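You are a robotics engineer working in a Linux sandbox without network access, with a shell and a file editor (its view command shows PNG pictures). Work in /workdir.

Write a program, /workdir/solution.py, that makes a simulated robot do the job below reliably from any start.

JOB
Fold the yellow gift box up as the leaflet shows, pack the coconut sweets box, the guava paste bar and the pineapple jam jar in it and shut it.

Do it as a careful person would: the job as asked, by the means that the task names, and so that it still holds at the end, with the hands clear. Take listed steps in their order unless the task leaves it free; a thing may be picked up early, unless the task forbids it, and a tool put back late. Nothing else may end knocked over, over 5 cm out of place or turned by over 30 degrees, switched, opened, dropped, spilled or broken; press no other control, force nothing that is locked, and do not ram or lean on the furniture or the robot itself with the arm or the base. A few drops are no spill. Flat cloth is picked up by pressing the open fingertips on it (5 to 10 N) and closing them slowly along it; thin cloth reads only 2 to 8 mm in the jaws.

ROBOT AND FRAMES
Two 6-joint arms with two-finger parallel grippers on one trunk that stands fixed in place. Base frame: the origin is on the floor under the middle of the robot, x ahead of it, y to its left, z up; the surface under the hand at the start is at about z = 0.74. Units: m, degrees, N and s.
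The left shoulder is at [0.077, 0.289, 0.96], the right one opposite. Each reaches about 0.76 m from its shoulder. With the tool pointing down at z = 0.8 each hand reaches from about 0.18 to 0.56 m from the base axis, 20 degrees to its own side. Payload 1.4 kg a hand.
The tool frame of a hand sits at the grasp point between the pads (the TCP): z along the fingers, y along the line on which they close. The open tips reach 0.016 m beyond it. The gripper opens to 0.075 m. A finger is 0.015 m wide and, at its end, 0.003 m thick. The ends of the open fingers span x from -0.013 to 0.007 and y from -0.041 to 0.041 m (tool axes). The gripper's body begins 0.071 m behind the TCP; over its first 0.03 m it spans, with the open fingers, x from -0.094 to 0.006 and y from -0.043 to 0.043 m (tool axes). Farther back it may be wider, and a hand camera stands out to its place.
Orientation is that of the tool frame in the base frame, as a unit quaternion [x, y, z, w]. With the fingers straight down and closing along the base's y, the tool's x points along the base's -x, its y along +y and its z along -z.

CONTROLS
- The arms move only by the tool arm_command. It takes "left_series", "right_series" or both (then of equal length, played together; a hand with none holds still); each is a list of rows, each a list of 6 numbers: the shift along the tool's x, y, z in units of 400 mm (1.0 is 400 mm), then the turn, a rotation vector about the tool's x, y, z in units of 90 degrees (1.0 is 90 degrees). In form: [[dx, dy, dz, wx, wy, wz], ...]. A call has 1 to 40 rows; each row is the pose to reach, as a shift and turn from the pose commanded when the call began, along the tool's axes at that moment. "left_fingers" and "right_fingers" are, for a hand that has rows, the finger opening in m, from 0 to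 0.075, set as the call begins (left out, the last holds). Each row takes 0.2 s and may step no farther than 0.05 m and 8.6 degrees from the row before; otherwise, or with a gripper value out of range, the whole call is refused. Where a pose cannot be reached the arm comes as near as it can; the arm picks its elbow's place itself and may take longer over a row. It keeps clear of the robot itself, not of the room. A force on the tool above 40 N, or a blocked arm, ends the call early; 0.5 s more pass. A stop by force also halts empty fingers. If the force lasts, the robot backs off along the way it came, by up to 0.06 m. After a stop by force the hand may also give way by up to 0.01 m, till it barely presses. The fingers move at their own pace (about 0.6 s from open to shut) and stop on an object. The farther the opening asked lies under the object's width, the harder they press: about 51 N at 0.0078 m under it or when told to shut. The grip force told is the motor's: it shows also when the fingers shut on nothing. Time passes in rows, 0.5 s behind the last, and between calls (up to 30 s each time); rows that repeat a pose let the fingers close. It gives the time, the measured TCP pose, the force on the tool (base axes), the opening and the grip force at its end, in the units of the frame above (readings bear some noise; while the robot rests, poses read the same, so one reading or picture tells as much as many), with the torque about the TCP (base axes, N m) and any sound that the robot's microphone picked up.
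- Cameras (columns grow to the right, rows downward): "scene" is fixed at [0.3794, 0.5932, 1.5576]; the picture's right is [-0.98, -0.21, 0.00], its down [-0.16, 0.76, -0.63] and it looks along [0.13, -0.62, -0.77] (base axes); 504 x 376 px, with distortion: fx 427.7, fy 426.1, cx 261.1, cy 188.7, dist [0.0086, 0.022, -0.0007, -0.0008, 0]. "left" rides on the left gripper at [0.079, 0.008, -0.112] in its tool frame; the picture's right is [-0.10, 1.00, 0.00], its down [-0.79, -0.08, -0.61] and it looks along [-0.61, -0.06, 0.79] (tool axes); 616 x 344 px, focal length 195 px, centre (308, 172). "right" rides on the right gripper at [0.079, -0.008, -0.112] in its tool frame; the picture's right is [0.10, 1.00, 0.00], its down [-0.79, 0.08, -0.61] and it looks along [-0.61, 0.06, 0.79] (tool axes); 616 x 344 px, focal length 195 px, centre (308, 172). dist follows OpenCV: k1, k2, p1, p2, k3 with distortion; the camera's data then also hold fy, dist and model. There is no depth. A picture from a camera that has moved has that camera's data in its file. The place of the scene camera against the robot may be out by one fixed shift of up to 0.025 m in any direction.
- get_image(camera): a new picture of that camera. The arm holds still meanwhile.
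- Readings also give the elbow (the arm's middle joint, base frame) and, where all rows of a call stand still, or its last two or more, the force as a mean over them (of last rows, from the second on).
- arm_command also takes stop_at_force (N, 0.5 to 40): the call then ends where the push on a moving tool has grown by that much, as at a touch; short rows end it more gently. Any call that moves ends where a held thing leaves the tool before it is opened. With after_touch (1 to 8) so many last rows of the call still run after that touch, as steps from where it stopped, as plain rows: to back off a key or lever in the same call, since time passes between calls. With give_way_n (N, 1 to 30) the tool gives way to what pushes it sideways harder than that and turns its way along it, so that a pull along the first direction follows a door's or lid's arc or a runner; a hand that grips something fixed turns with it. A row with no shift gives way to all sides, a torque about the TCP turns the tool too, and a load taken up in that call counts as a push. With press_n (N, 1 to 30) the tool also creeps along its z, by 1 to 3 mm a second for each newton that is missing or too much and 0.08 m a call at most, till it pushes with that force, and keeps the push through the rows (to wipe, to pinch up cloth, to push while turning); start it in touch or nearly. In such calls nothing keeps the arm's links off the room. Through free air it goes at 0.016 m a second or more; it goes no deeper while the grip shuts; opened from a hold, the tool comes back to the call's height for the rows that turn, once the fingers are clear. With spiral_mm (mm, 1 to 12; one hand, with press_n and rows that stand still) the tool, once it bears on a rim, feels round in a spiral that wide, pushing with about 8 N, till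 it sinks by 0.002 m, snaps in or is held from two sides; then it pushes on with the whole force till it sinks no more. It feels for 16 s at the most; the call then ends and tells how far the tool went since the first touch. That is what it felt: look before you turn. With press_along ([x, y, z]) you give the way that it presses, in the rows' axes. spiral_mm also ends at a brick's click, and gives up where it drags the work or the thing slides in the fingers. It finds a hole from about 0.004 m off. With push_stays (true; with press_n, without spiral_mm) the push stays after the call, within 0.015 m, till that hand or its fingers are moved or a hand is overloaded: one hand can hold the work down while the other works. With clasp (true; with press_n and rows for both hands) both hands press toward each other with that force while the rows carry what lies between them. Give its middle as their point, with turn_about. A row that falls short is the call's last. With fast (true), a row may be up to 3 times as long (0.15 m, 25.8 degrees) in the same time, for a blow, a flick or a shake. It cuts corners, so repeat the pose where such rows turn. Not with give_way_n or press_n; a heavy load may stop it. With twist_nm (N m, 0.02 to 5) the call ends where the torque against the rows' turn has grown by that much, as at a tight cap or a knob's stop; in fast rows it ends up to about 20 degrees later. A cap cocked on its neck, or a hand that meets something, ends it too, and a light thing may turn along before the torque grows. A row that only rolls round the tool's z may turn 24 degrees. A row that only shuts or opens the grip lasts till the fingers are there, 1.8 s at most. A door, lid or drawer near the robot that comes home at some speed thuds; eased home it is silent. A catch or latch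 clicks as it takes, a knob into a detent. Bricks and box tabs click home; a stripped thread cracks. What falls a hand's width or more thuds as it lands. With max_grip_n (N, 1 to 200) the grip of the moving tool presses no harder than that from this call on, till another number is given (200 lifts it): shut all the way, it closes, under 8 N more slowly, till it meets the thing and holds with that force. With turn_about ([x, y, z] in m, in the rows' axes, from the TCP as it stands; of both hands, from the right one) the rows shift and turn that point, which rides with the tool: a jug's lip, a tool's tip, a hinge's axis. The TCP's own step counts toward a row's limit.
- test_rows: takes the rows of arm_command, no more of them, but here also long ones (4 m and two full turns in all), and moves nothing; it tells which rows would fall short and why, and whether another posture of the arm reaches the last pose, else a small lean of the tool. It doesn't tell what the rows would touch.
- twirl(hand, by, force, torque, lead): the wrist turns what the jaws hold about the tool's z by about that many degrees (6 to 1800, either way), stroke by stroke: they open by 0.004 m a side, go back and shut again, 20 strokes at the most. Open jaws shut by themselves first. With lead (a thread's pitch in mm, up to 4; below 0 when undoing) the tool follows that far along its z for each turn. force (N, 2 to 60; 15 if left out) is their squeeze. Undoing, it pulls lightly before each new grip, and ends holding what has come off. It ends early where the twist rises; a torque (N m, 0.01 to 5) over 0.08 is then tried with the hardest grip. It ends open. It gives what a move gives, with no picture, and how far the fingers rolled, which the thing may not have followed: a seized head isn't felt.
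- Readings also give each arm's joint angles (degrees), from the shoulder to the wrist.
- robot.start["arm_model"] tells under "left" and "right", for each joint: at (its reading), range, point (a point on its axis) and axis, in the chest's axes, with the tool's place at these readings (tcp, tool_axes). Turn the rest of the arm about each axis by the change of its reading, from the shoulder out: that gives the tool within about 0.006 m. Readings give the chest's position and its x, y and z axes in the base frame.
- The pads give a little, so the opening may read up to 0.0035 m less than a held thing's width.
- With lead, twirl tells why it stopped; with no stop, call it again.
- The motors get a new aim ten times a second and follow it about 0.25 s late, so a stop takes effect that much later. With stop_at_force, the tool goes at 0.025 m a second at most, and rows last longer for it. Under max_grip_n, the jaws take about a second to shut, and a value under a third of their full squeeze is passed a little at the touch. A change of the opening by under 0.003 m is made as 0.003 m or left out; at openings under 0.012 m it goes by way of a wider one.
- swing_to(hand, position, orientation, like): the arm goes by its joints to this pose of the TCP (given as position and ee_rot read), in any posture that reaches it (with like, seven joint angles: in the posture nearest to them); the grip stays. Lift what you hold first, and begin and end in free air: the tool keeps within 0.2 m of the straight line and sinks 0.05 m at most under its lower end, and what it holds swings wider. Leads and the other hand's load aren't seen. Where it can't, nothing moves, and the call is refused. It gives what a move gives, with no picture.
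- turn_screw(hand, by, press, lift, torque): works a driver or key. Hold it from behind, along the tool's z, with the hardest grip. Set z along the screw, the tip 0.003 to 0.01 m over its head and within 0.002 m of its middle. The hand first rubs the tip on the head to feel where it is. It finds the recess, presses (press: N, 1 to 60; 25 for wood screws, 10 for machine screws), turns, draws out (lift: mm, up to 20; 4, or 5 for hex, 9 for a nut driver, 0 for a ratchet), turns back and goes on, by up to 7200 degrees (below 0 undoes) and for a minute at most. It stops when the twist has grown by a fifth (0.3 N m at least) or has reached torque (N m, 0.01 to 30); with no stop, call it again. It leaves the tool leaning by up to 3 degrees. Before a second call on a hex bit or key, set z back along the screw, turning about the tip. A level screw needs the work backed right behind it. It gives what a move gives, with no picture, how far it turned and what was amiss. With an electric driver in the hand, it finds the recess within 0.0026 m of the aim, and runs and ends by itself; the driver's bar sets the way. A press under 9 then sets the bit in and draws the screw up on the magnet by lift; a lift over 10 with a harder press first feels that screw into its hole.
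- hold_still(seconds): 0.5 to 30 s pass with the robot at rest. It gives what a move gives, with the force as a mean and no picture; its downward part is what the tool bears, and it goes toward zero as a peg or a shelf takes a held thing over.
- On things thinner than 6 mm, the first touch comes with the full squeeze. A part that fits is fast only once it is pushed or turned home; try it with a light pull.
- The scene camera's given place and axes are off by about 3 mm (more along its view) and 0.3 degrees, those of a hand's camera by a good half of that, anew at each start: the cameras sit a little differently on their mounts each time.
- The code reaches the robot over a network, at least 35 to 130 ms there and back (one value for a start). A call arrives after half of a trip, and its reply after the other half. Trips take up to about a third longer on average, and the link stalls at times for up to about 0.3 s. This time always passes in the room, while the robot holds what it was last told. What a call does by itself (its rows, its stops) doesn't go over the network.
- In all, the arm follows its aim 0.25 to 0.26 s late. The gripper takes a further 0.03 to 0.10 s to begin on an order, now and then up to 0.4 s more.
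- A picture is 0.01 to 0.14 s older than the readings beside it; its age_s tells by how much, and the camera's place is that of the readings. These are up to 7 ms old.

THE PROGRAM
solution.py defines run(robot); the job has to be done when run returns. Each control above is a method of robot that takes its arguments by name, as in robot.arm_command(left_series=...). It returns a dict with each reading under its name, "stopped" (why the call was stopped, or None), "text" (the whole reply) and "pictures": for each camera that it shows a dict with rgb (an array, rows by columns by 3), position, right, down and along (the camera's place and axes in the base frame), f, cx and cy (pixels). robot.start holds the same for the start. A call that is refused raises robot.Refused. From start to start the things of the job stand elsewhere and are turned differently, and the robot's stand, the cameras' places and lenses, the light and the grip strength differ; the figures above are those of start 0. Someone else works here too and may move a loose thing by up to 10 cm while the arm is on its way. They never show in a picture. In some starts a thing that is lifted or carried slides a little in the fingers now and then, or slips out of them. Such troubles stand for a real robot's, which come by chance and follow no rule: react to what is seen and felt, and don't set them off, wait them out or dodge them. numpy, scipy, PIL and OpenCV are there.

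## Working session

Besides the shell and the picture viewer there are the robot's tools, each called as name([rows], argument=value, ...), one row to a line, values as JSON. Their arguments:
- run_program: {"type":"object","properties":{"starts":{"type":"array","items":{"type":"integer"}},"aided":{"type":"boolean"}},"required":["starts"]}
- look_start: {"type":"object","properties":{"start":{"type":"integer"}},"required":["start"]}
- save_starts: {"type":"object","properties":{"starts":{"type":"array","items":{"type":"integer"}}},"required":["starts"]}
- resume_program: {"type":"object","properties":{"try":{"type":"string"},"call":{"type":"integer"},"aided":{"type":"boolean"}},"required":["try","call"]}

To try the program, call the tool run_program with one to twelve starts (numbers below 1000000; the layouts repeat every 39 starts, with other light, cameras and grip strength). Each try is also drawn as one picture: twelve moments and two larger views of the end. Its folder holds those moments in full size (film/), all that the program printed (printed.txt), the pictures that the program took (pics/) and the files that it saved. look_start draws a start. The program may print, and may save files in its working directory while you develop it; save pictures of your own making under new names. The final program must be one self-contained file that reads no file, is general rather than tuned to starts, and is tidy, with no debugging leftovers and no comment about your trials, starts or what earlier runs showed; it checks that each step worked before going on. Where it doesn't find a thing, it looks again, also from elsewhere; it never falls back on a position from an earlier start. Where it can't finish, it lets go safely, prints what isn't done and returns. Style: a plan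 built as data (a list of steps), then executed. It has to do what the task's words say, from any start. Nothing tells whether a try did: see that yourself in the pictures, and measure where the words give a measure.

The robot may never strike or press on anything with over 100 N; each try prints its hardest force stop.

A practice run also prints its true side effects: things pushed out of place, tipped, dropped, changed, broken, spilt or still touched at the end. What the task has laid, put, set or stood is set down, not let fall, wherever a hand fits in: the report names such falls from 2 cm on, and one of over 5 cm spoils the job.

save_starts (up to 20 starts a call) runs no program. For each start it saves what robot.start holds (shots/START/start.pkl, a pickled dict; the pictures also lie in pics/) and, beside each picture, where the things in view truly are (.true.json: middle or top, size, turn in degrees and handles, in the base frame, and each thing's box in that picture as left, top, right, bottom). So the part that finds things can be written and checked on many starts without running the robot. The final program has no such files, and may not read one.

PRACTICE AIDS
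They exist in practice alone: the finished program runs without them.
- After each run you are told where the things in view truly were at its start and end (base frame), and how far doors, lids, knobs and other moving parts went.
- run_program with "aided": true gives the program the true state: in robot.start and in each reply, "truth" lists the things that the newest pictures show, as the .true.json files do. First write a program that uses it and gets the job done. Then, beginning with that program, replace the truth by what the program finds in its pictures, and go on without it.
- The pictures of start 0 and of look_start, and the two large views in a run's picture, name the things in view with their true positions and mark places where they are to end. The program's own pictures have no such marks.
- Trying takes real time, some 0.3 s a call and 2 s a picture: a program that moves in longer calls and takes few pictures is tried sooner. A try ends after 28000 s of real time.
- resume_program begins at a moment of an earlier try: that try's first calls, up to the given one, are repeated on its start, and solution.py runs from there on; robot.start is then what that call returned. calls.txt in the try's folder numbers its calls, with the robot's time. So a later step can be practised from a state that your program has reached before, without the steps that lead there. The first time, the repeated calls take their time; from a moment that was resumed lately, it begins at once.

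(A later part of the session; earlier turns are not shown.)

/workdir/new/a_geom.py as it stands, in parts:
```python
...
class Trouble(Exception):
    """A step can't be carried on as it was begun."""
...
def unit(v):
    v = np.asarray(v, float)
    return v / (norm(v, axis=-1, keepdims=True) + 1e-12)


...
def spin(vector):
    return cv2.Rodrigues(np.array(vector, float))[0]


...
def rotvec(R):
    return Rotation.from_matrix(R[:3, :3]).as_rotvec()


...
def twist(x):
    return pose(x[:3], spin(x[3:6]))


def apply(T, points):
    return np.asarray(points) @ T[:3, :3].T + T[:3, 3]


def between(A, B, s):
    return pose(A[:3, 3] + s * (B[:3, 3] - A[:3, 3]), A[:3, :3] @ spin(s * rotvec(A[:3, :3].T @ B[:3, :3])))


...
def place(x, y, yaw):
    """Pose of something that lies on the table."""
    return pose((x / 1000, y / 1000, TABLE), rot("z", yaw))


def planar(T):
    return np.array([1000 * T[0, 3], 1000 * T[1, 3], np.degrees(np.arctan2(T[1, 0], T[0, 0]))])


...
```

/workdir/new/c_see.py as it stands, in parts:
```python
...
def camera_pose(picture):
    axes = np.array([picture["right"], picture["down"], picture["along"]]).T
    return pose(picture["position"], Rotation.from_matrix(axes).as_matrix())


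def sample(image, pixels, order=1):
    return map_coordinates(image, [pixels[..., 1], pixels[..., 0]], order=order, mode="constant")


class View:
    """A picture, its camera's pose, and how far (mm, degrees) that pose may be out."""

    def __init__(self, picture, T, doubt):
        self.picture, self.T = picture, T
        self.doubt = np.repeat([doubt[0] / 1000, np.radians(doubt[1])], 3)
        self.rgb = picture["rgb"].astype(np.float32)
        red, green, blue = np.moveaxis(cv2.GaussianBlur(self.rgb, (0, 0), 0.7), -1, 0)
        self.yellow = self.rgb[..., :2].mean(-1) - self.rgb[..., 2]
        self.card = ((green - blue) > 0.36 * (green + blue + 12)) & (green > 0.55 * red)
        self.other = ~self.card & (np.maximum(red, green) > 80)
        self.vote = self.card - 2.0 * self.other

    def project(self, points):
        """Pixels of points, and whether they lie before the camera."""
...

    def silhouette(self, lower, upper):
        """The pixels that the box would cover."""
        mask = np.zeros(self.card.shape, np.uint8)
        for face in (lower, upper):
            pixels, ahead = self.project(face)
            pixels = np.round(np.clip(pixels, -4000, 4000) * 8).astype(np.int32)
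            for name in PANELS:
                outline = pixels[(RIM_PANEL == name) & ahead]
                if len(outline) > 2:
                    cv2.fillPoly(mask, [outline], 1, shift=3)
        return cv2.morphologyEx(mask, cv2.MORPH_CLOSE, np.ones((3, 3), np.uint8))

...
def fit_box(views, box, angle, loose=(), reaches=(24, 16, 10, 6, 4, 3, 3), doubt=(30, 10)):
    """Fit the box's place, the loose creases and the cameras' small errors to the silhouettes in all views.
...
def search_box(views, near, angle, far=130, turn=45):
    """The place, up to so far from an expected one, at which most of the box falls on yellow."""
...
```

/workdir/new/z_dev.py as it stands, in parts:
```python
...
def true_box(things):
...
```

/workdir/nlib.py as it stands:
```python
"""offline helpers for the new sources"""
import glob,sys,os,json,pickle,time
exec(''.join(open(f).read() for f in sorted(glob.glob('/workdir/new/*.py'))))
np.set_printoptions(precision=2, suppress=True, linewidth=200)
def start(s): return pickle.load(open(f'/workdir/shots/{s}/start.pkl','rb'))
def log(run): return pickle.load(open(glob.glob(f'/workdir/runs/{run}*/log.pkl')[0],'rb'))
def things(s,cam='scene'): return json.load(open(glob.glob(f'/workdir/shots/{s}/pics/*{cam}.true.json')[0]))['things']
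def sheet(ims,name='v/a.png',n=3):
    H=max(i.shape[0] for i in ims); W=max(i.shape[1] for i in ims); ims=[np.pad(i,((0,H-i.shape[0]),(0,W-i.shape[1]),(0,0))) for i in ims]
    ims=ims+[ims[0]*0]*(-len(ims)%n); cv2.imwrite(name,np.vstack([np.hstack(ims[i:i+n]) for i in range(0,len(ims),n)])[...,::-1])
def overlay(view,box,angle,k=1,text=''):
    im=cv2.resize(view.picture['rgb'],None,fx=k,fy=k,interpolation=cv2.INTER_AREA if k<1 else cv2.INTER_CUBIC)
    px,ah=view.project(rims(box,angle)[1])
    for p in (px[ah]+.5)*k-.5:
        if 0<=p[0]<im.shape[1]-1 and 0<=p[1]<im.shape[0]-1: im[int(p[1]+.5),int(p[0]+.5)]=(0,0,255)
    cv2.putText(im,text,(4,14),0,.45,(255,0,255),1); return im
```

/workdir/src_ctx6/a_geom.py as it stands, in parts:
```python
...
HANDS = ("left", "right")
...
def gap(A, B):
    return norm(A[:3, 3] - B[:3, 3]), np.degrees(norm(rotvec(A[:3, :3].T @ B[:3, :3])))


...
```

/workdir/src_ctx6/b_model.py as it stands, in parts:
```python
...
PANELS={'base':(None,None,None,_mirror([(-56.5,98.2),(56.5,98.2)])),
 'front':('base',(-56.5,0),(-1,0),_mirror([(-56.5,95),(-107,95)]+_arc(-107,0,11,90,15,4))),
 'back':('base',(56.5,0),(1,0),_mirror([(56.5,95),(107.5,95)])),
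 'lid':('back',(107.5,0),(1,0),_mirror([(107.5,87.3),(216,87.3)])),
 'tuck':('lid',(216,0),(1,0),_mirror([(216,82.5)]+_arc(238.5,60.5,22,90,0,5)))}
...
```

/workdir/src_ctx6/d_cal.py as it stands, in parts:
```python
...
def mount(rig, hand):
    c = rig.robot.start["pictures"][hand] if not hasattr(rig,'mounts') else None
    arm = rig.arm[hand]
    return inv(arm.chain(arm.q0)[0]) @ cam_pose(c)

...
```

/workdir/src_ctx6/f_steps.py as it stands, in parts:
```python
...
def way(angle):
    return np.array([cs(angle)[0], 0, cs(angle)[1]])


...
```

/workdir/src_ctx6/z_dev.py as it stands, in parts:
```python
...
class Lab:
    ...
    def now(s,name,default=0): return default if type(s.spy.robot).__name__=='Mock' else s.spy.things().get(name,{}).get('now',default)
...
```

```bash
cd /workdir && cat e10.py e15.py e17.py; cat geo.py | head -150; cat chk.py plan.py b8.py
```

```text
def run(robot):
    spy=Spy(robot); rig,S=thaw(spy,'007_start7','cal'); B=S['B']
    try:
        A=rig.arm['left']
        D=lambda x,y,z: tool((x,y,740+z),15,-20,20)
        rig.move(left=D(500,110,20),right=B@tool((-50,-200,150),20,60),fingers={'left':.074}); rig.settle('left')
        rig.move(left=D(500,110,3),step=.006); rig.move(left=[A.goal]*2,push={'left':(0,0,-6)})
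        rig.move(left=D(360,100,3),step=.015,hold=1); spy.angles()
        rig.move(left=A.goal,push={'left':(0,0,0)}); rig.move(left=D(430,100,25))
        rig.move(left=D(430,100,3),step=.006); rig.move(left=[A.goal]*2,push={'left':(0,0,-6)})
        rig.move(left=D(430-1.5*(spy.things()['box']['centre'][0]*1000-365),100,3),step=.015,hold=1); spy.angles()
        rig.move(left=A.goal,push={'left':(0,0,0)}); rig.move(left=D(330,170,60)); rig.picture('scene')
        B=true_box(spy.last['truth']); print(planar(B))
        spy.mark('edge',freeze(rig,B=B))
        w=50; pt=np.array([0,-w/2,16.])
        def tip(h,p=TIP*1000): return (apply(inv(B)@rig.arm[h].pose(),p/1000)*1000).round(1)
        def rep(t=''): print(tip('left',pt),tip('right'),rig.reply['left_wrist_force'],end=' '); spy.angles(t)
        c,s=cs(35); Z=(s,0,-c); X=(0,1,0)
        if aim((0,0,0),Z,X)[2,1]<0: pt[1]*=-1
        P=lambda u,z: B@aim((u,70,z),Z,X,pt)
        H=B@tool((-10,-45,4),45,80)
        rig.move(left=P(-125,20),right=B@tool((-10,-45,20),45,80),fingers={'left':w/1000,'right':.07}); rig.settle(*HANDS); rep()
        rig.move(right=H,left=P(-115,-12),step=.006); rep()
        rig.move(right=[H]*3,push={'right':(0,0,-9)}); rep()
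        rig.move(left=P(-96,-10),step=.005); rep()
        for a in (0,20,40,60,80,95):
            c,s=cs(a); rig.move(left=P(-56.5-38*c,38*s),step=.005); rep(a)
        rig.picture('left')
        for a in (80,60,45,30,15):
            c,s=cs(a); rig.move(left=P(-56.5-38*c,38*s),step=.005); rep(a)
        rig.move(left=P(-140,10),step=.01);rep('free')
        rig.picture('scene');spy.angles('free')
    finally: spy.save()
def run(robot):
    spy=Spy(robot); rig,S=thaw(spy,'022_start7','edge'); B=S['B']
    try:
        h='left'; A=rig.arm[h]
        def tips():
            w=A.width/2; return (apply(inv(B)@A.pose(),np.array([[0,-w,.016],[0,w,.016]]))*1000).round(1).tolist()
        def rep(t=''): print(tips(),round(A.width*1000,1),rig.reply[h+'_grip_force'],rig.reply[h+'_wrist_force'],end=' '); spy.angles(t)
        H=B@hinge('front')
        P=lambda r,z,t,w: H@jaws(0,r,-30,-15,-1,z,90+t,w)
        rig.move(left=P(-9,60,-14,72),fingers={h:.072}); rig.picture('scene')
        rig.move(left=P(-9,20,-14,72)); rig.settle(h); rep()
        rig.move(left=P(-9,2,-14,72),step=.006); rep()
        rig.move(left=[A.goal]*3,push={h:(0,0,-12)}); rep()
        rig.move(fingers={h:0},hold=8,max_grip_n=8); rep('shut')
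        for t in (0,25,45):
            rig.move(left=P(-4,2,t,A.width*1000),turn=3); rep(t)
        rig.move(fingers={h:.06},hold=3); rep('open')
        rig.move(left=P(-4,2,45,60),push={h:(0,0,0)}); rep()
        J=lambda a,r=18,**k: H@jaws(a,r,-30,-15,-1,**k)
        rig.move(left=[P(-4,15,10,60),J(65)]); rep('straddle')
        rig.move(fingers={h:0},hold=4,max_grip_n=25); rep('pinch')
        spy.mark('pinch',freeze(rig,B=B))
        for top in (95,115,130,145):
            rig.move(left=[J(a) for a in np.linspace(top-40,top,5)],push={h:(0,0,-3)}); rep(top)
            rig.move(left=[J(a) for a in np.linspace(top,top-35,5)]); rep()
            rig.move(fingers={h:.04},hold=3); rep('rest')
            if top<145: rig.move(fingers={h:0},hold=4)
        rig.move(left=J(115,80),push={h:(0,0,0)}); robot.hold_still(seconds=20)
        rig.picture('scene');spy.angles('free')
    finally: spy.save()
def run(robot):
    X=Lab(robot,'028_start7','pinch'); rig=X.rig; L,R=rig.arm['left'],rig.arm['right']
    try:
        B=X.B=place(392,92,15)
        J=lambda B,a,r=22,al=-30,le=-15,c=-1: B@hinge('front')@jaws(a,r,al,le,c)
        rig.move(left=[J(B,a) for a in (70,85,100)],push={'left':(0,0,-2)}); X.rep('bent')
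        B2=place(400,190,-10)
        rig.move(left=J(B,75),push={'left':(0,0,-1)}); rig.move(left=J(B2,75),right=tool((380,-150,900),20,30))
        rig.move(left=J(B2,50),push={'left':Z0}); rig.move(fingers={'left':.04},hold=2); rig.move(left=J(B2,60,90))
        rig.move(left=J(B2,90,110,0,0,-1)); rig.move(left=B2@tool((-56,0,110),0,0,0)); rig.move(left=J(B2,90,110,0,0,1))
        B=X.see('regrasp',expect=B2); print(planar(B)); a=X.now('front wall',50)
        P=lambda B,a,r=18: J(B,a,r,25,0,1)
        rig.move(left=[P(B,a+15,75),P(B,a+10,45),P(B,a+10)]); rig.move(fingers={'left':0},hold=4,max_grip_n=30); X.rep('pinch','left')
        B3=place(410,260,-90)
        rig.move(left=[P(between(B,B3,s),a+10) for s in (.25,.5,.75,1)]); B=X.see('turned',expect=B3); print(planar(B))
        X.mark('turned',a=a)
        H=B3@hinge('back')
        W=lambda p,lean=55: H@tool(p,lean,180,-90)
        rig.move(left=lift(25)@P(B3,a-10),right=W((230,0,60)),fingers={'right':0}); X.see('lifted')
        rig.move(left=lift(40)@P(B3,a-20)); X.see('lifted',cam='right')
    finally: X.spy.save()
"""offline collision model and viewer"""
from lib import *
from scipy.spatial import ConvexHull, cKDTree
S7=start(7); ARM={h:Arm(S7,h) for h in HANDS}
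def boxpts(x,y,z): return np.array([(a,b,c) for a in x for b in y for c in z],float)
def cyl(a,b,r,n=12,r2=None):
    a,b=np.array(a,float),np.array(b,float); z=unit(b-a); x=unit(np.cross(z,[.3,.5,.81])); y=np.cross(z,x)
    t=np.linspace(0,2*np.pi,n,endpoint=False)[:,None]; ring=np.cos(t)*x+np.sin(t)*y
    return np.r_[a+ring*r,b+ring*(r2 or r)]
class Part:
    def __init__(s,name,V,gap_=.004):
        s.name=name; s.V=V; H=ConvexHull(V); s.eq=H.equations; s.tri=H.simplices; P=[V[H.vertices]]
        for t in s.tri:
            a,b,c=V[t]; n=int(max(norm(b-a),norm(c-a),norm(c-b))/gap_)+1
            i,j=np.meshgrid(np.arange(n+1),np.arange(n+1)); m=i+j<=n
            P.append(a+np.outer(i[m]/n,b-a)+np.outer(j[m]/n,c-a))
        P=np.concatenate(P); _,k=np.unique(np.round(P/(gap_*.8)).astype(int),axis=0,return_index=True); s.P=np.r_[V[H.vertices],P[k]]
        s.eq=np.unique(np.round(s.eq,6),axis=0); s.c=V.mean(0); s.r=norm(V-s.c,axis=1).max()
    def sd(s,P): return (P@s.eq[:,:3].T+s.eq[:,3]).max(1)
SEC=[(15.5,-5,2),(0,-20,5),(-21,-42,11),(-35,-60,17),(-52,-96,24)]
def finger(sg): return [Part('finger',np.array([(x,sg*y,z) for z,x0,t in SEC[i:j] for x in (x0,6) for y in (0,t)])/1000,.002 if i==0 else .004) for i,j in ((0,3),(2,4),(3,5))]
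FING={1:finger(1),-1:finger(-1)}
def hand_parts(h):
    s=1 if h=='left' else -1
    return [Part('body',boxpts((-98,6),(-43,43),(-55,-85))/1000),Part('motor',cyl((-44,0,-85),(-44,0,-135),30)/1000,.006),
      Part('stick',cyl((-20,0,-120),(85,8*s,-122),6,6)/1000),Part('camera',(boxpts((-13,13),(-13,13),(-13,13))@rot('y',-38).T+(86,8*s,-121))/1000)]
HAND={h:hand_parts(h) for h in HANDS}
def link_parts(h):
    a=ARM[h]; p=a.points; ax=a.axes; up=unit(p[5]-a.home[:3,3]+a.home[:3,0]*.044)
    p5=p[5]+ax[5]*((p[4]-p[5])@ax[5])
    L={}
    L[5]=[Part('j6',cyl(p[5]-ax[5]*.004,p5+ax[5]*.031,.031),.007)]
    d=unit(p[4]-p5)
    L[4]=[Part('j5',cyl(p5+d*.033,p5+d*.097,.031),.007),Part('j45',np.r_[cyl(p[3]-ax[3]*.034,p[3]+ax[3]*.034,.031),cyl(p5+d*.04,p5+d*.06,.031)],.007)]
    L[3]=[Part('fore',cyl(p[3],p[2]+unit(np.cross(ax[2],p[3]-p[2]))*-.055*np.sign(np.cross(ax[2],p[3]-p[2])[2])*-1,.030),.01)]
    L[2]=[Part('upper',cyl(p[1],p[2],.032),.012)]
    return L
LINK={h:link_parts(h) for h in HANDS}
def frames(a,q):
    R,t=np.eye(3),np.zeros(3); F=[np.eye(4)]
    for i in range(6):
        pt=R@a.points[i]+t; R=R@spin(a.axes[i]*(q[i]-a.q0[i])); t=pt-R@a.points[i]; F.append(pose(t,R))
    return F
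def arm_parts(h,q,w=.075,T=None):
    a=ARM[h]; out=[]
    if q is not None:
        F=frames(a,q); T=F[6]@a.home
        out+=[(p,F[k]) for k,ps in LINK[h].items() for p in ps]
    out+=[(p,T) for p in HAND[h]]+[(p,T@pose((0,sg*w/2,0))) for sg in (1,-1) for p in FING[sg]]
    return out
def dist(A,Bp,far=.06,exact=False):
    best=(far,'','')
    for p,T in A:
        c=apply(T,p.c)
        for o,U in Bp:
            if norm(c-apply(U,o.c))-p.r-o.r>best[0]: continue
            X=inv(U)@T; P=apply(X,p.P); d=max(o.sd(P).min(),-1); 
            if d>best[0]: continue
            d2=p.sd(apply(inv(X),o.P)).min(); 
            d=max(d,d2) if min(d,d2)>0 else min(d,d2)
            if exact and 0<d<best[0]: d=cKDTree(o.P).query(P)[0].min()
            if d<best[0]: best=(d,p.name,o.name)
    return best
PANEL={n:Part(n,np.array([(*p,z) for p in P for z in (0,CARD)]),.003) for n,P in POLY.items()}
def box_parts(B,ang): return [(PANEL[n],B@T) for n,T in panel_poses(ang).items()]
def render(items,eye,at,f=900,size=(640,480),up=(0,0,1)):
    z=unit(np.array(at)-eye); x=unit(np.cross(z,up)); y=np.cross(z,x); C=inv(pose(eye,np.stack([x,y,z],1)))
    W,H=size; im=np.full((H,W,3),225,np.uint8); zb=np.zeros((H,W))
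    for parts,col in items:
        for p,T in parts:
            V=apply(C@T,p.V); px=V[:,:2]/V[:,2:]*f+[W/2,H/2]; tint=.85+.3*(sum(map(ord,p.name))*7%11)/11
            for t in p.tri:
                a=px[t]; x0,y0=np.maximum(np.floor(a.min(0)),0).astype(int); x1,y1=np.minimum(np.ceil(a.max(0))+1,(W,H)).astype(int)
                if x1<=x0 or y1<=y0 or V[t,2].min()<.02: continue
                M=np.c_[a,np.ones(3)]
                if abs(np.linalg.det(M))<1e-3: continue
                gx,gy=np.meshgrid(np.arange(x0,x1),np.arange(y0,y1)); b=np.stack([gx,gy,np.ones_like(gx)],-1)@inv(M)
                iz=b@(1/V[t,2]); m=(b.min(-1)>=-1e-6)&(iz>zb[y0:y1,x0:x1])
                n=unit(np.cross(V[t[1]]-V[t[0]],V[t[2]]-V[t[0]])); sh=.45+.55*abs(n@unit([.3,.6,.74]))
                zb[y0:y1,x0:x1][m]=iz[m]; im[y0:y1,x0:x1][m]=np.clip(np.array(col)*sh*tint,0,255)
    e=np.abs(cv2.Laplacian(zb,-1))>.004; im[e]=im[e]//2
    return im
TAB=[(Part('table',boxpts((.305,.8),(-.4,.5),(.72,.74)),.2),np.eye(4))]
def q_of(r,h): return ARM[h].solve(pose(r[h+'_position'],Rotation.from_quat(r[h+'_ee_rot']).as_matrix()),np.radians(r[h+'_joint angles'])[JOINTS])[0]
def overlay(c,Tc,parts,k=2.5):
    im=cv2.resize(c['rgb'],None,fx=k,fy=k,interpolation=cv2.INTER_CUBIC); im=(255*(im/255.)**.6).astype(np.uint8)
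    for p,T in parts:
        px=(project(c,apply(inv(Tc)@T,p.V))+.5)*k-.5
        cv2.polylines(im,[cv2.convexHull(px.astype(np.float32)).round().astype(np.int32)],True,(0,255,255),1)
    return im
def ik(h,T,margin=4.):
    a=ARM[h]; best=None
    for q0 in (a.q0,np.radians([30 if h=='left' else -30,50,60,40,90,0])):
        q,ok=a.solve(T,q0)
        q=(q-a.limits.mean(1)+np.pi)%(2*np.pi)-np.pi+a.limits.mean(1)
        if ok:
            m=np.degrees(np.diff(a.limits)[:,0]/2-np.abs(q-a.limits.mean(1))); m[2]=min(m[2],np.degrees(q[2])-15)
            if best is None or m.min()>best[1]: best=(q,m.min(),int(m.argmin())+1)
            if best[1]>0: break
    return best or (None,-99,0)
from geo import *
BODY=[(Part('trunk',boxpts((-.1,.160),(-.42,.42),(.3,.87)),.3),np.eye(4))]
BOARD=[(Part('goods',boxpts((.36,.65),(-.33,-.10),(.74,.79)),.05),np.eye(4))]
def BP(x,y,yaw): return on_table(x/1000,y/1000,np.radians(yaw))
def margin(h,Ts):
    r=[ik(h,T) for T in Ts]; k=int(np.argmin([x[1] for x in r])); return round(r[k][1]),'J%d@%d'%(r[k][2],k)
def lowest(parts): return min(apply(U,p.V)[:,2].min() if p.name!='finger' else 9 for p,U in parts)
def bodyx(parts):
    V=np.concatenate([apply(U,p.P) for p,U in parts]); return V[V[:,2]<.88,0].min(initial=1)
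def rate(L=None,R=None,wl=0.,wr=0.,B=None,ang=None,show=None,eye=None):
    P={};s=''
    for h,T,w in (('left',L,wl),('right',R,wr)):
        if T is None: continue
        q,m,j=ik(h,T); P[h]=arm_parts(h,q,w,T); s+='%s m%d J%d low%d bx%d '%(h[0],m,j,(lowest(P[h])-.74)*1000,bodyx(P[h])*1000)
        if ang is not None:
            d=dist([p for p in P[h] if p[0].name!='finger'],box_parts(B,ang),far=.03); s+=('[%d %s-%s] '%(d[0]*1000,d[1],d[2]) if d[1] else '')
    if len(P)==2:
        d=dist(P['left'],P['right'],far=.04); s+=('ARMS %d %s-%s'%(d[0]*1000,d[1],d[2]) if d[1] else '')
    if show is not None:
        at=B[:3,3]+[0,0,.08]
        show.append(render([(TAB,(200,200,200)),(box_parts(B,ang or {}),(40,190,240))]+[(P[h],(150,110,110) if h=='left' else (110,150,110)) for h in P],at+np.array(eye or (.7,.3,.5)),at,f=620,size=(420,330)))
    return s
def sheet(ims,name='v/a.png',n=3):
    ims=ims+[ims[0]*0]*(-len(ims)%n); cv2.imwrite(name,np.vstack([np.hstack(ims[i:i+n]) for i in range(0,len(ims),n)]))
_G=pickle.load(open('/workdir/goods.pkl','rb'))
GOODS=[(Part(n,np.concatenate([v for k,v in _G if (k=='sweets board')==(n=='board')]),.02),np.eye(4)) for n in ('board','goods')]
def free(h,Ts,w=0):
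    m=[];bx=[];g=[];lo=[]
    for T in Ts:
        q,mm,j=ik(h,T); m.append((round(mm),j))
        if q is None: return (-99,0),0,0,0
        P=arm_parts(h,q,w,T); bx.append(bodyx(P)); g.append(dist(P,GOODS,far=.04)[0]); lo.append(lowest(P)-.74)
    return min(m),round(min(bx)*1000),round(min(g)*1000),round(min(lo)*1000)
"""offline rating of steps: rate_step(setup, step, *args)"""
from chk import *
class Paper(Job):
    def __init__(s,box,angle,grip={},at={}):
        s.box=box; s.angle=dict(angle); s.grip=dict(grip); s.T=dict(PARK); s.w={h:0 for h in HANDS}; s.states=[]; s.rig=s
        for h in grip: s.T[h]=s.at_front(h)
        s.T.update(at)
    def move(s,hand=None,path=None,opening=None,left=None,right=None,fingers={},**k):
        P={h:p for h,p in (('left',left),('right',right),(hand,path)) if p is not None}
        P={h:[p] if isinstance(p,np.ndarray) else list(p) for h,p in P.items()}
        if opening is not None: s.w[hand]=opening/1000
        s.w.update(fingers)
        for i in range(max(map(len,P.values()),default=0)):
            for h,p in P.items(): s.T[h]=p[min(i,len(p)-1)]
            s.states.append((dict(s.T),dict(s.w),s.box,dict(s.angle)))
        return True
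    def note(s,*a): pass
    def look(s,*a): pass
    def wait(s,*a): pass
    def report(s,every=1,boxes=False,show=None,eye=(-.1,-.5,.45)):
        m={h:(99,) for h in HANDS}; arms=(40,); bx=1; g=40; wall=0; cache={}; hit=(30,); low=1
        for k,(T,w,B,ang) in list(enumerate(s.states))[::every]:
            P={}
            for h in HANDS:
                key=(h,T[h].tobytes(),w[h])
                if key not in cache:
                    q,mm,j=ik(h,T[h]); cache[key]=p=arm_parts(h,q,w[h],T[h]); m[h]=min(m[h],(round(mm),'J%d@%d'%(j,k)))
                    bx=min(bx,bodyx(p)); g=min(g,dist(p,GOODS,far=.04)[0]*1000); wall=min(wall,min(apply(U,x.V)[:,1].min() for x,U in p)); low=min(low,lowest(p))
                    if boxes:
                        d=dist([x for x in p if x[0].name!='finger'],box_parts(B,ang),far=.03); hit=min(hit,(round(d[0]*1000),h[0],d[1],d[2],k))
                P[h]=cache[key]
            d=dist(P['left'],P['right'],far=.04); arms=min(arms,(round(d[0]*1000),d[1],d[2],k))
        return 'L%s R%s arms%s bx%d goods%d wall%d low%d'%(m['left'],m['right'],arms,bx*1000,g,wall*1000,(low-.74)*1000)+(' box%s'%(hit,) if boxes else '')
    def draw(s,ks,eye=(-.1,-.5,.45),f=800):
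        ims=[]
        for k in ks:
            T,w,B,ang=s.states[k]; at=B[:3,3]+[0,0,.07]
            ims.append(render([(TAB,(200,200,200)),(box_parts(B,ang),(40,190,240))]+[(arm_parts(h,ik(h,T[h])[0],w[h],T[h]),(150,110,110) if h=='left' else (110,150,110)) for h in HANDS],at+B[:3,:3]@eye,at,f=f,size=(500,380)))
        sheet(ims,n=2)
def quick(J,h,every=1):
    seen={}
    for k,(T,*_) in list(enumerate(J.states))[::every]:
        key=T[h].tobytes()
        if key not in seen:
            q,m,j=ik(h,T[h]); seen[key]=(round(m),j,k)
    return min(seen.values())
DONE=dict(front=88,back=88,lid=5,fearL=90,bearL=90,outerL=90,topL=83,innerL=97,fearR=90,bearR=90,outerR=90,topR=83,innerR=97)
from chk import *
def state(run,n):
    Lg=log(run); e=[e for e in Lg if e['n']<=n and 'left_position' in e['r']][-1]; r=e['r']; P={}
    for h in HANDS:
        a=ARM[h]; a.errors=e['arm'][h]['errors']; a.read(r); P[h]=arm_parts(h,a.q+a.bias(a.q,e['arm'][h]['way']),r[h+'_gripper_width'])
    T={t['name'].replace('yellow gift box ',''):t for t in r['truth']}
    ang={k:T[v]['now'] for k,v in NAMES.items() if v in T}
    return P,true_box(r['truth']),ang
if __name__=='__main__':
    ims=[]; eye=np.array(eval(sys.argv[3]),float); only=sys.argv[4].split(',') if len(sys.argv)>4 else None
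    for n in eval(sys.argv[2]):
        P,B,ang=state(sys.argv[1],n); at=B[:3,3]+[0,0,.06]
        print(n,[(h[0],round(d[0]*1000),d[1:]) for h in HANDS for d in [dist([p for p in P[h] if p[0].name!='finger'],box_parts(B,ang))]])
        bp=[p for p in box_parts(B,ang) if not only or p[0].name in only]
        ims.append(render([(TAB,(200,200,200)),(bp,(40,190,240))]+[(P[h],(150,110,110) if h=='left' else (110,150,110)) for h in P],at+apply(B,eye)-B[:3,3],at,f=1450*norm(eye),size=(400,300)))
    sheet(ims,n=3 if len(ims)!=4 else 2)
```

```bash
cd /workdir && cat > v2.py <<'E'
from nlib import *
ims=[]
for s in (17,29,15):
    S=start(s); c=S['pictures']['scene']; v=View(c,camera_pose(c),(2,.2))
    m=np.stack([v.card*255,v.other*128,v.card*0],-1).astype(np.uint8)
    ims+=[c['rgb'],m]
    B=true_box(things(s)); px=v.project(apply(B,np.array([[0,0,0],[.15,0,0],[0,.17,0]])))[0].astype(int); print([c['rgb'][y,x] for x,y in px if 0<=x<504 and 0<=y<376], planar(B))
sheet(ims,n=2)
E
python3 v2.py
```

```text
[array([206, 159,  46], dtype=uint8), array([65, 60, 52], dtype=uint8), array([59, 57, 53], dtype=uint8)] [415.8  128.8   15.38]
[array([219, 170,  44], dtype=uint8), array([232, 184,  55], dtype=uint8), array([159, 117,  34], dtype=uint8)] [421.8  139.    14.42]
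[array([188, 134,  35], dtype=uint8), array([165, 113,  27], dtype=uint8), array([157, 110,  32], dtype=uint8)] [451.   163.4   29.91]
```

View /workdir/v/a.png

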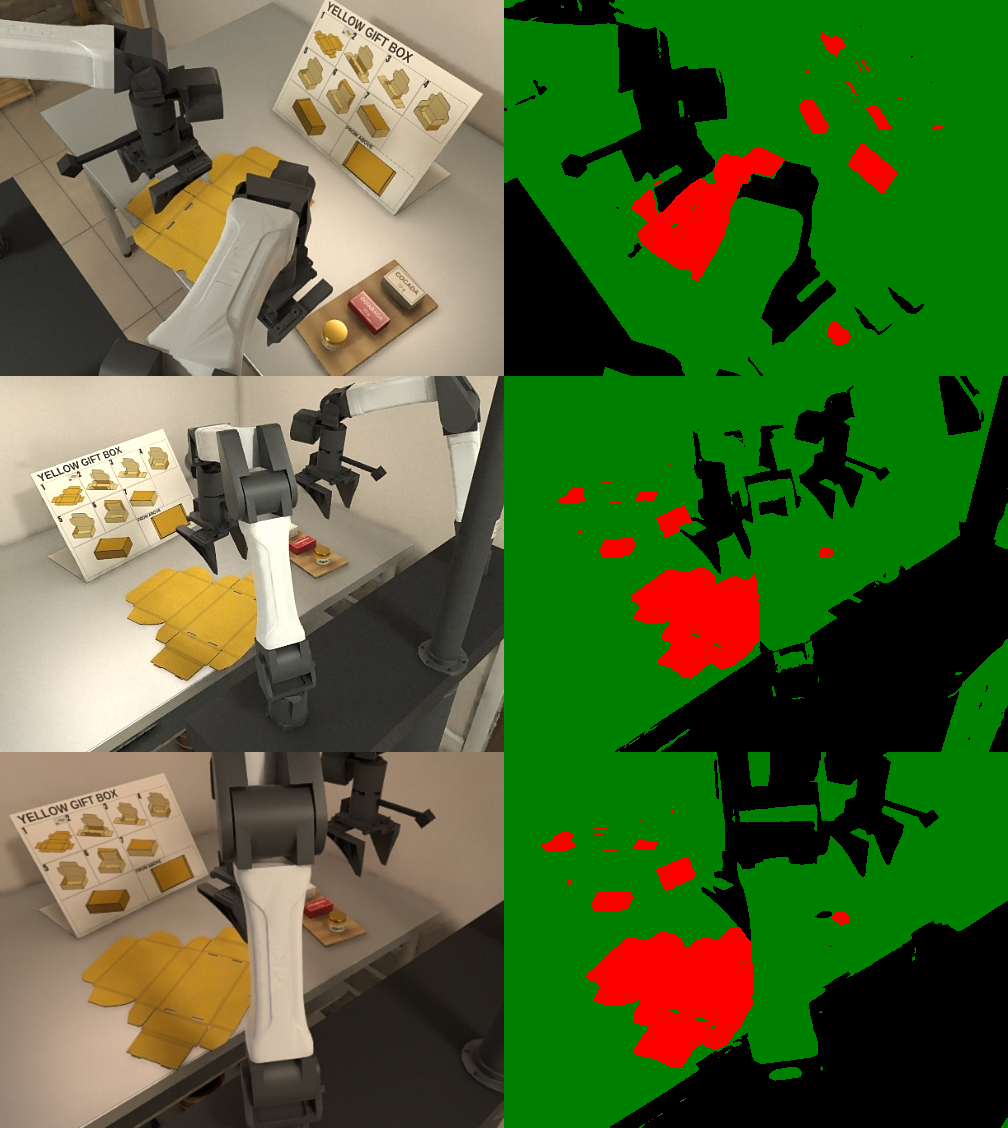

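```bash
cd /workdir && cat > new/d_arm.py <<'E'
# ------------------------------------------------------------------ the arms

JOINTS = [0, 1, 3, 4, 5, 6]
FRICTION = np.radians([0.31, 1.2, 0.85, 0.70, 0.74, 0.68])
STIFFNESS = np.array([80.0, 80.0, 80.0, 11.0, 10.0, 10.0])
PLAY = np.radians([0.18, 0.0, 0.0, 0.0, 0.06, 0.08])
TIP = np.array([0.0, 0.0, 0.016])
NO_PUSH = (0, 0, 0)
CUBE = np.array([(x, y, z) for x in (-1, 1) for y in (-1, 1) for z in (-1, 1)])
FINGER = np.array([(x, y, z) for z, back, thick in ((17, -7, 4), (-52, -80, 24)) for x in (back, 8) for y in (-2, thick)])


class Arm:
    """One arm's kinematics, with the errors of its joints and its camera's mount."""

    def __init__(self, start, hand):
        model = start["arm_model"][hand]
        chest = pose(start["chest position"], np.array(start["chest axes"]).T)
        self.hand = hand
        self.q0 = np.radians(model["at"])[JOINTS]
        self.limits = np.radians(model["range"])[JOINTS]
        self.points = apply(chest, np.array(model["point"])[JOINTS])
        self.axes = unit(np.array(model["axis"])[JOINTS] @ chest[:3, :3].T)
        self.home = chest @ pose(model["tcp"], Rotation.from_matrix(np.array(model["tool_axes"]).T).as_matrix())
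        self.errors, self.heading, self.push = np.zeros(14), np.zeros(6), np.zeros(3)
        self.read(start)
        self.command, self.goal = self.chain(self.q)[0], self.pose()
        self.mount = inv(self.command) @ camera_pose(start["pictures"][hand])

    def chain(self, q):
        """The tool's pose, and each joint's place and axis."""
        R, t = np.eye(3), np.zeros(3)
        points, axes = np.empty((6, 3)), np.empty((6, 3))
        for i in range(6):
            points[i], axes[i] = R @ self.points[i] + t, R @ self.axes[i]
            R = R @ spin(self.axes[i] * (q[i] - self.q0[i]))
            t = points[i] - R @ self.points[i]
        return pose(t, R) @ self.home, points, axes

    def solve(self, goal, q):
        """Joint angles for a pose, and how many degrees they keep from their limits (negative: out of reach)."""
        q = np.array(q, float)
        for _ in range(40):
            T, points, axes = self.chain(q)
            miss = np.r_[goal[:3, 3] - T[:3, 3], rotvec(goal[:3, :3] @ T[:3, :3].T)]
            if np.abs(miss).max() < 3e-5:
                q = (q - self.limits.mean(1) + np.pi) % (2 * np.pi) - np.pi + self.limits.mean(1)
                return q, self.leeway(q)
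            J = np.vstack([np.cross(axes, T[:3, 3] - points).T, axes.T])
            dq = np.linalg.solve(J.T @ J + 1e-5 * np.eye(6), J.T @ miss)
            q += dq * min(1.0, 0.3 / np.abs(dq).max())
        return q, -180

    def leeway(self, q):
        return np.degrees(min(*(q - self.limits[:, 0]), *(self.limits[:, 1] - q), q[2] - np.radians(12)))

    def read(self, reply):
        T = pose(reply[self.hand + "_position"], Rotation.from_quat(reply[self.hand + "_ee_rot"]).as_matrix())
        self.q = self.solve(T, np.radians(reply[self.hand + "_joint angles"])[JOINTS])[0]
        self.width = 1000 * reply[self.hand + "_gripper_width"]

    def bias(self, q, heading):
        """How far the links stand from the motors' readings: offsets, play and the wrist's sag."""
        T, points, axes = self.chain(q)
        load = np.sum(np.cross(apply(T, (-0.04, 0, -0.1)) - points[3:5], (0, 0, -9.0)) * axes[3:5], axis=1)
        return self.errors[:6] - PLAY * heading + np.r_[0, 0, 0, (self.errors[6:8] + (0.008, 0)) * load, 0]

    def links(self):
        return self.q + self.bias(self.q, self.heading)

    def pose(self):
        return self.chain(self.links())[0]

    def camera(self, q, heading):
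        return self.chain(q + self.bias(q, heading))[0] @ self.mount @ twist(self.errors[8:])

    def hulls(self):
        """Sets of points whose convex hulls cover the arm."""
        T, points, _ = self.chain(self.links())
        joints = [*points[1:], apply(T, (-0.044, 0, -0.11))]
        links = [np.r_[a + 0.04 * CUBE, b + 0.04 * CUBE] for a, b in zip(joints, joints[1:])]
        hand = [(FINGER + (0, self.width / 2, 0)) * (1, s, 1) for s in (1, -1)] + [CUBE * (53, 44, 16) - (46, 0, 70)]
        return links + [apply(T, part / 1000) for part in hand]

    def commands(self, goals, pushes):
        """Commanded poses that make the tool follow true poses, and push, despite the joints' friction and give."""
        q, heading, links, commands = self.q.copy(), self.heading.copy(), self.links(), []
        for goal, push in zip(goals, pushes):
            links, leeway = self.solve(goal, links)
            wanted = links - self.bias(links - self.errors[:6], heading)
            moving = np.abs(wanted - q) > np.radians(0.1)
            heading, q = np.where(moving, np.sign(wanted - q), heading), np.where(moving, wanted, q)
            _, points, axes = self.chain(q)
            target = q + FRICTION * heading + np.sum(np.cross(apply(goal, TIP) - points, push) * axes, axis=1) / STIFFNESS
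            if leeway < -90 or self.leeway(target) < -4:
                raise Trouble(f"the {self.hand} arm can't reach {np.round(goal[:3, 3], 3)} {np.degrees(target).round()}")
            commands.append(self.chain(np.clip(target, self.limits[:, 0] + 0.01, self.limits[:, 1] - 0.01))[0])
        return commands, heading

    def route(self, goal):
        """Poses that lead to a goal with all joints turning evenly."""
        links = self.solve(self.goal, self.links())[0]
        end = max((self.solve(goal, q) for q in (links, self.q0)), key=lambda found: found[1])[0]
        return [self.chain(links + s * (end - links))[0] for s in np.linspace(0, 1, 7)[1:-1]] + [goal]


def in_step(paths, step, turn):
    """Cut the hands' paths, which have equally many poses, into steps of limited length (mm) and turn."""
    cut = {hand: [] for hand in paths}
    for i in range(1, min(map(len, paths.values()))):
        count = int(np.max([np.divide(gap(*path[i - 1:i + 1]), (step, turn)) for path in paths.values()])) + 1
        for hand, path in paths.items():
            cut[hand] += [between(path[i - 1], path[i], (k + 1) / count) for k in range(count)]
    return cut


class Rig:
    """Both arms, the cameras and the link to the robot."""

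    def __init__(self, robot):
        self.robot, self.reply, self.clicks = robot, robot.start, 0
        self.arm = {hand: Arm(robot.start, hand) for hand in HANDS}
        self.scene = camera_pose(robot.start["pictures"]["scene"])

    def call(self, control, **arguments):
        try:
            self.reply = getattr(self.robot, control)(**arguments)
        except self.robot.Refused as refusal:
            raise Trouble(f"the robot refused: {refusal}") from None
        self.clicks += self.reply["text"].count("click")
        for arm in self.arm.values():
            arm.read(self.reply)

    def wait(self, seconds):
        self.call("hold_still", seconds=seconds)

    def view(self, camera, doubt=(1.5, 0.25)):
        picture = self.robot.get_image(camera=camera)["pictures"][camera]
        arm = self.arm.get(camera)
        T = arm.camera(arm.q, arm.heading) if arm else self.scene
        hulls = [hull for other in self.arm.values() for hull in other.hulls()[5 * (other is arm):]]
        return View(picture, T, doubt, hulls)

    def move(self, paths, openings=None, pushes=None, step=25, turn=5, hold=1, **options):
        """Take the hands through true poses together, setting their openings (mm) and pushes (N) on the way."""
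        count = max(map(len, paths.values()))
        goals = in_step({h: [self.arm[h].goal] + p + p[-1:] * (count - len(p)) for h, p in paths.items()}, step, turn)
        pushes = {hand: np.array((pushes or {}).get(hand, self.arm[hand].push), float) for hand in paths}
        options.update({hand + "_fingers": float(np.clip(mm, 0, 75)) / 1000 for hand, mm in (openings or {}).items()})
        for _ in range(4):
            if self.follow(goals, pushes, hold, options):
                return
            stopped = self.reply["stopped"] or "out of reach"
            self.resync(paths)
            if "left the tool" not in stopped:
                break
            misses = [[gap(self.arm[hand].goal, T) for T in path] for hand, path in goals.items()]
            goals = {hand: path[np.argmin(np.sum(misses, (0, 2))):] for hand, path in goals.items()}
        raise Trouble(f"the move was stopped: {stopped}")

    def follow(self, goals, pushes, hold, options):
        plans = {h: self.arm[h].commands(p, np.linspace(self.arm[h].push, pushes[h], len(p) + 1)[1:]) for h, p in goals.items()}
        rows = in_step({hand: [self.arm[hand].command] + plan[0] + plan[0][-1:] * hold for hand, plan in plans.items()}, 48, 8.3)
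        for hand in goals:
            arm = self.arm[hand]
            arm.goal, arm.heading, arm.push = goals[hand][-1], plans[hand][1], pushes[hand]
        while all(rows.values()):
            steps = {hand: [inv(self.arm[hand].command) @ T for T in part[:40]] for hand, part in rows.items()}
            count = min(next((i for i, D in enumerate(part) if norm(rotvec(D)) > 2.7), len(part)) for part in steps.values())
            series = {hand + "_series": [np.r_[D[:3, 3] / 0.4, rotvec(D) / (np.pi / 2)].tolist() for D in part[:count]]
                      for hand, part in steps.items()}
            self.call("arm_command", **series, **options)
            if self.reply["stopped"] or "out of reach" in self.reply["text"]:
                return False
            for hand, part in rows.items():
                self.arm[hand].command, rows[hand] = part[count - 1], part[count:]
        return True

    def resync(self, moved):
        """Rows count from the commanded poses, which a stop leaves uncertain: set them to where the hands are."""
        for hand, arm in self.arm.items():
            arm.command, arm.push, now = arm.chain(arm.q)[0], np.zeros(3), self.reply
            if hand in moved:
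                try:
                    self.call("swing_to", hand=hand, position=now[hand + "_position"], orientation=now[hand + "_ee_rot"],
                              like=now[hand + "_joint angles"])
                except Trouble:
                    pass
                arm.goal = arm.pose()


E
python3 - <<'E'
import re
p='/workdir/new/c_see.py'; s=open(p).read()
s=s.replace('''    """A picture, its camera's pose, and how far (mm, degrees) that pose may be out."""

    def __init__(self, picture, T, doubt):''','''    """A picture, its camera's pose, how far (mm, degrees) that pose may be out, and the hulls of the arms."""

    def __init__(self, picture, T, doubt, hulls):''')
s=s.replace('''        self.other = ~self.card & (np.maximum(red, green) > 80)
''','''        self.other = ~self.card & (np.maximum(red, green) > 70) & ~self.cover(hulls)
''')
s=s.replace('''    def silhouette(self''','''    def cover(self, hulls):
        """The pixels that convex bodies would cover."""
        mask = np.zeros(self.rgb.shape[:2], np.uint8)
        for pixels, ahead in map(self.project, hulls):
            if ahead.sum() > 2:
                cv2.fillConvexPoly(mask, cv2.convexHull(np.round(np.clip(pixels[ahead], -4000, 4000)).astype(np.int32)), 1)
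        return mask > 0

    def silhouette(self''')
open(p,'w').write(s)
E
cat > v1.py <<'E'
from nlib import *
class R:
    def __init__(s,S): s.start=S
    def get_image(s,camera): return s.start
t0=time.time(); E=[]; ims=[]
for s in range(39):
    S=start(s); B=true_box(things(s)); rig=Rig(R(S)); v=rig.view('scene',(2,.2))
    A={n:0 for n in PANELS}; X=search_box([v],place(450,105,0),A); X,_,ok,n=fit_box([v],X,A)
    v.T=B@inv(X)@v.T; v.doubt[:3]=.02; fit_box([v],B,A,doubt=(.01,.01))
    xs=np.arange(.25,.37,.001); ys=np.arange(-.4,.5,.004); P=np.stack(np.meshgrid(xs,ys,[.74]),-1)[:,:,0]; px=v.project(P)[0]
    g=sample(v.rgb.mean(-1),px); m=(sample(v.cover([h for a in rig.arm.values() for h in a.hulls()])|v.card,px,0)==0).all(1)&(g>0).all(1)
    g=np.abs(g[:,3:]-g[:,:-3]); e=[]
    for mm in (m&(ys<0),m&(ys>0)): e.append('%.0f'%(xs[np.median(g[mm],0).argmax()]*1000+1.5) if mm.sum()>8 else '-')
    print(s,(planar(X)-planar(B)).round(0),ok,n,*e,end=' | ' if s%3<2 else '\n')
    if s in (17,29):
        for c in ('scene','left'):
            v=rig.view(c); im=v.picture['rgb'].copy(); k=~v.other&~v.card; im[k]=im[k]//2+(0,0,120); ims.append(im)
sheet(ims,n=2)
print(time.time()-t0)
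E
python3 v1.py
```

```text
0 [ -6. -10.   0.] 243 244 - 306 | 1 [ 6. 11. -0.] 306 307 308 307 | 2 [-10. -14.   0.] 307 308 305 307
3 [-13.  -5.   0.] 304 306 305 - | 4 [-7.  9.  0.] 301 307 308 307 | 5 [ -2. -12.   0.] 269 272 306 306
6 [-8.  5.  0.] 270 271 - 306 | 7 [1. 6. 0.] 307 308 306 306 | 8 [14. -2. -0.] 302 308 306 305
9 [-14. -18.  -0.] 300 305 308 307 | 10 [ 19. -12.   0.] 295 295 - 306 | 11 [14. -5. -0.] 312 313 308 309
12 [10.  1.  0.] 306 307 306 308 | 13 [25. -9. -0.] 249 255 - - | 14 [ 16. -13.   0.] 308 308 308 307
15 [-15. -12.  -0.] 184 185 303 302 | 16 [ -8. -18.   0.] 294 295 304 308 | 17 [-16. -11.  -0.] 100 100 - 305
18 [17. -3.  0.] 311 311 304 - | 19 [-15. -11.   0.] 298 288 305 306 | 20 [-14.  -6.   0.] 298 303 307 -
21 [2. 3. 0.] 288 285 - 307 | 22 [13.  3.  0.] 314 315 305 306 | 23 [-4.  6. -0.] 281 279 304 -
24 [ -5. -19.  -0.] 306 307 308 307 | 25 [ -9. -18.   0.] 288 292 - 304 | 26 [ -8. -12.   0.] 302 302 306 306
27 [12.  0.  0.] 305 307 306 306 | 28 [  9. -20.   0.] 292 287 306 308 | 29 [ 0.  3. -0.] 200 201 304 302
30 [-5. -5.  0.] 301 300 - - | 31 [ 4.  6. -0.] 284 280 - 306 | 32 [-14. -15.  -0.] 301 303 - 307
33 [ -3. -16.   0.] 304 306 307 307 | 34 [-2. -2.  0.] 251 262 - 306 | 35 [-13.  -8.  -0.] 295 290 306 306
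36 [  1. -21.   0.] 249 249 - 307 | 37 [-22. -12.  -0.] 256 256 - 307 | 38 [-3.  4.  0.] 291 296 305 304
23.9395010471344
```

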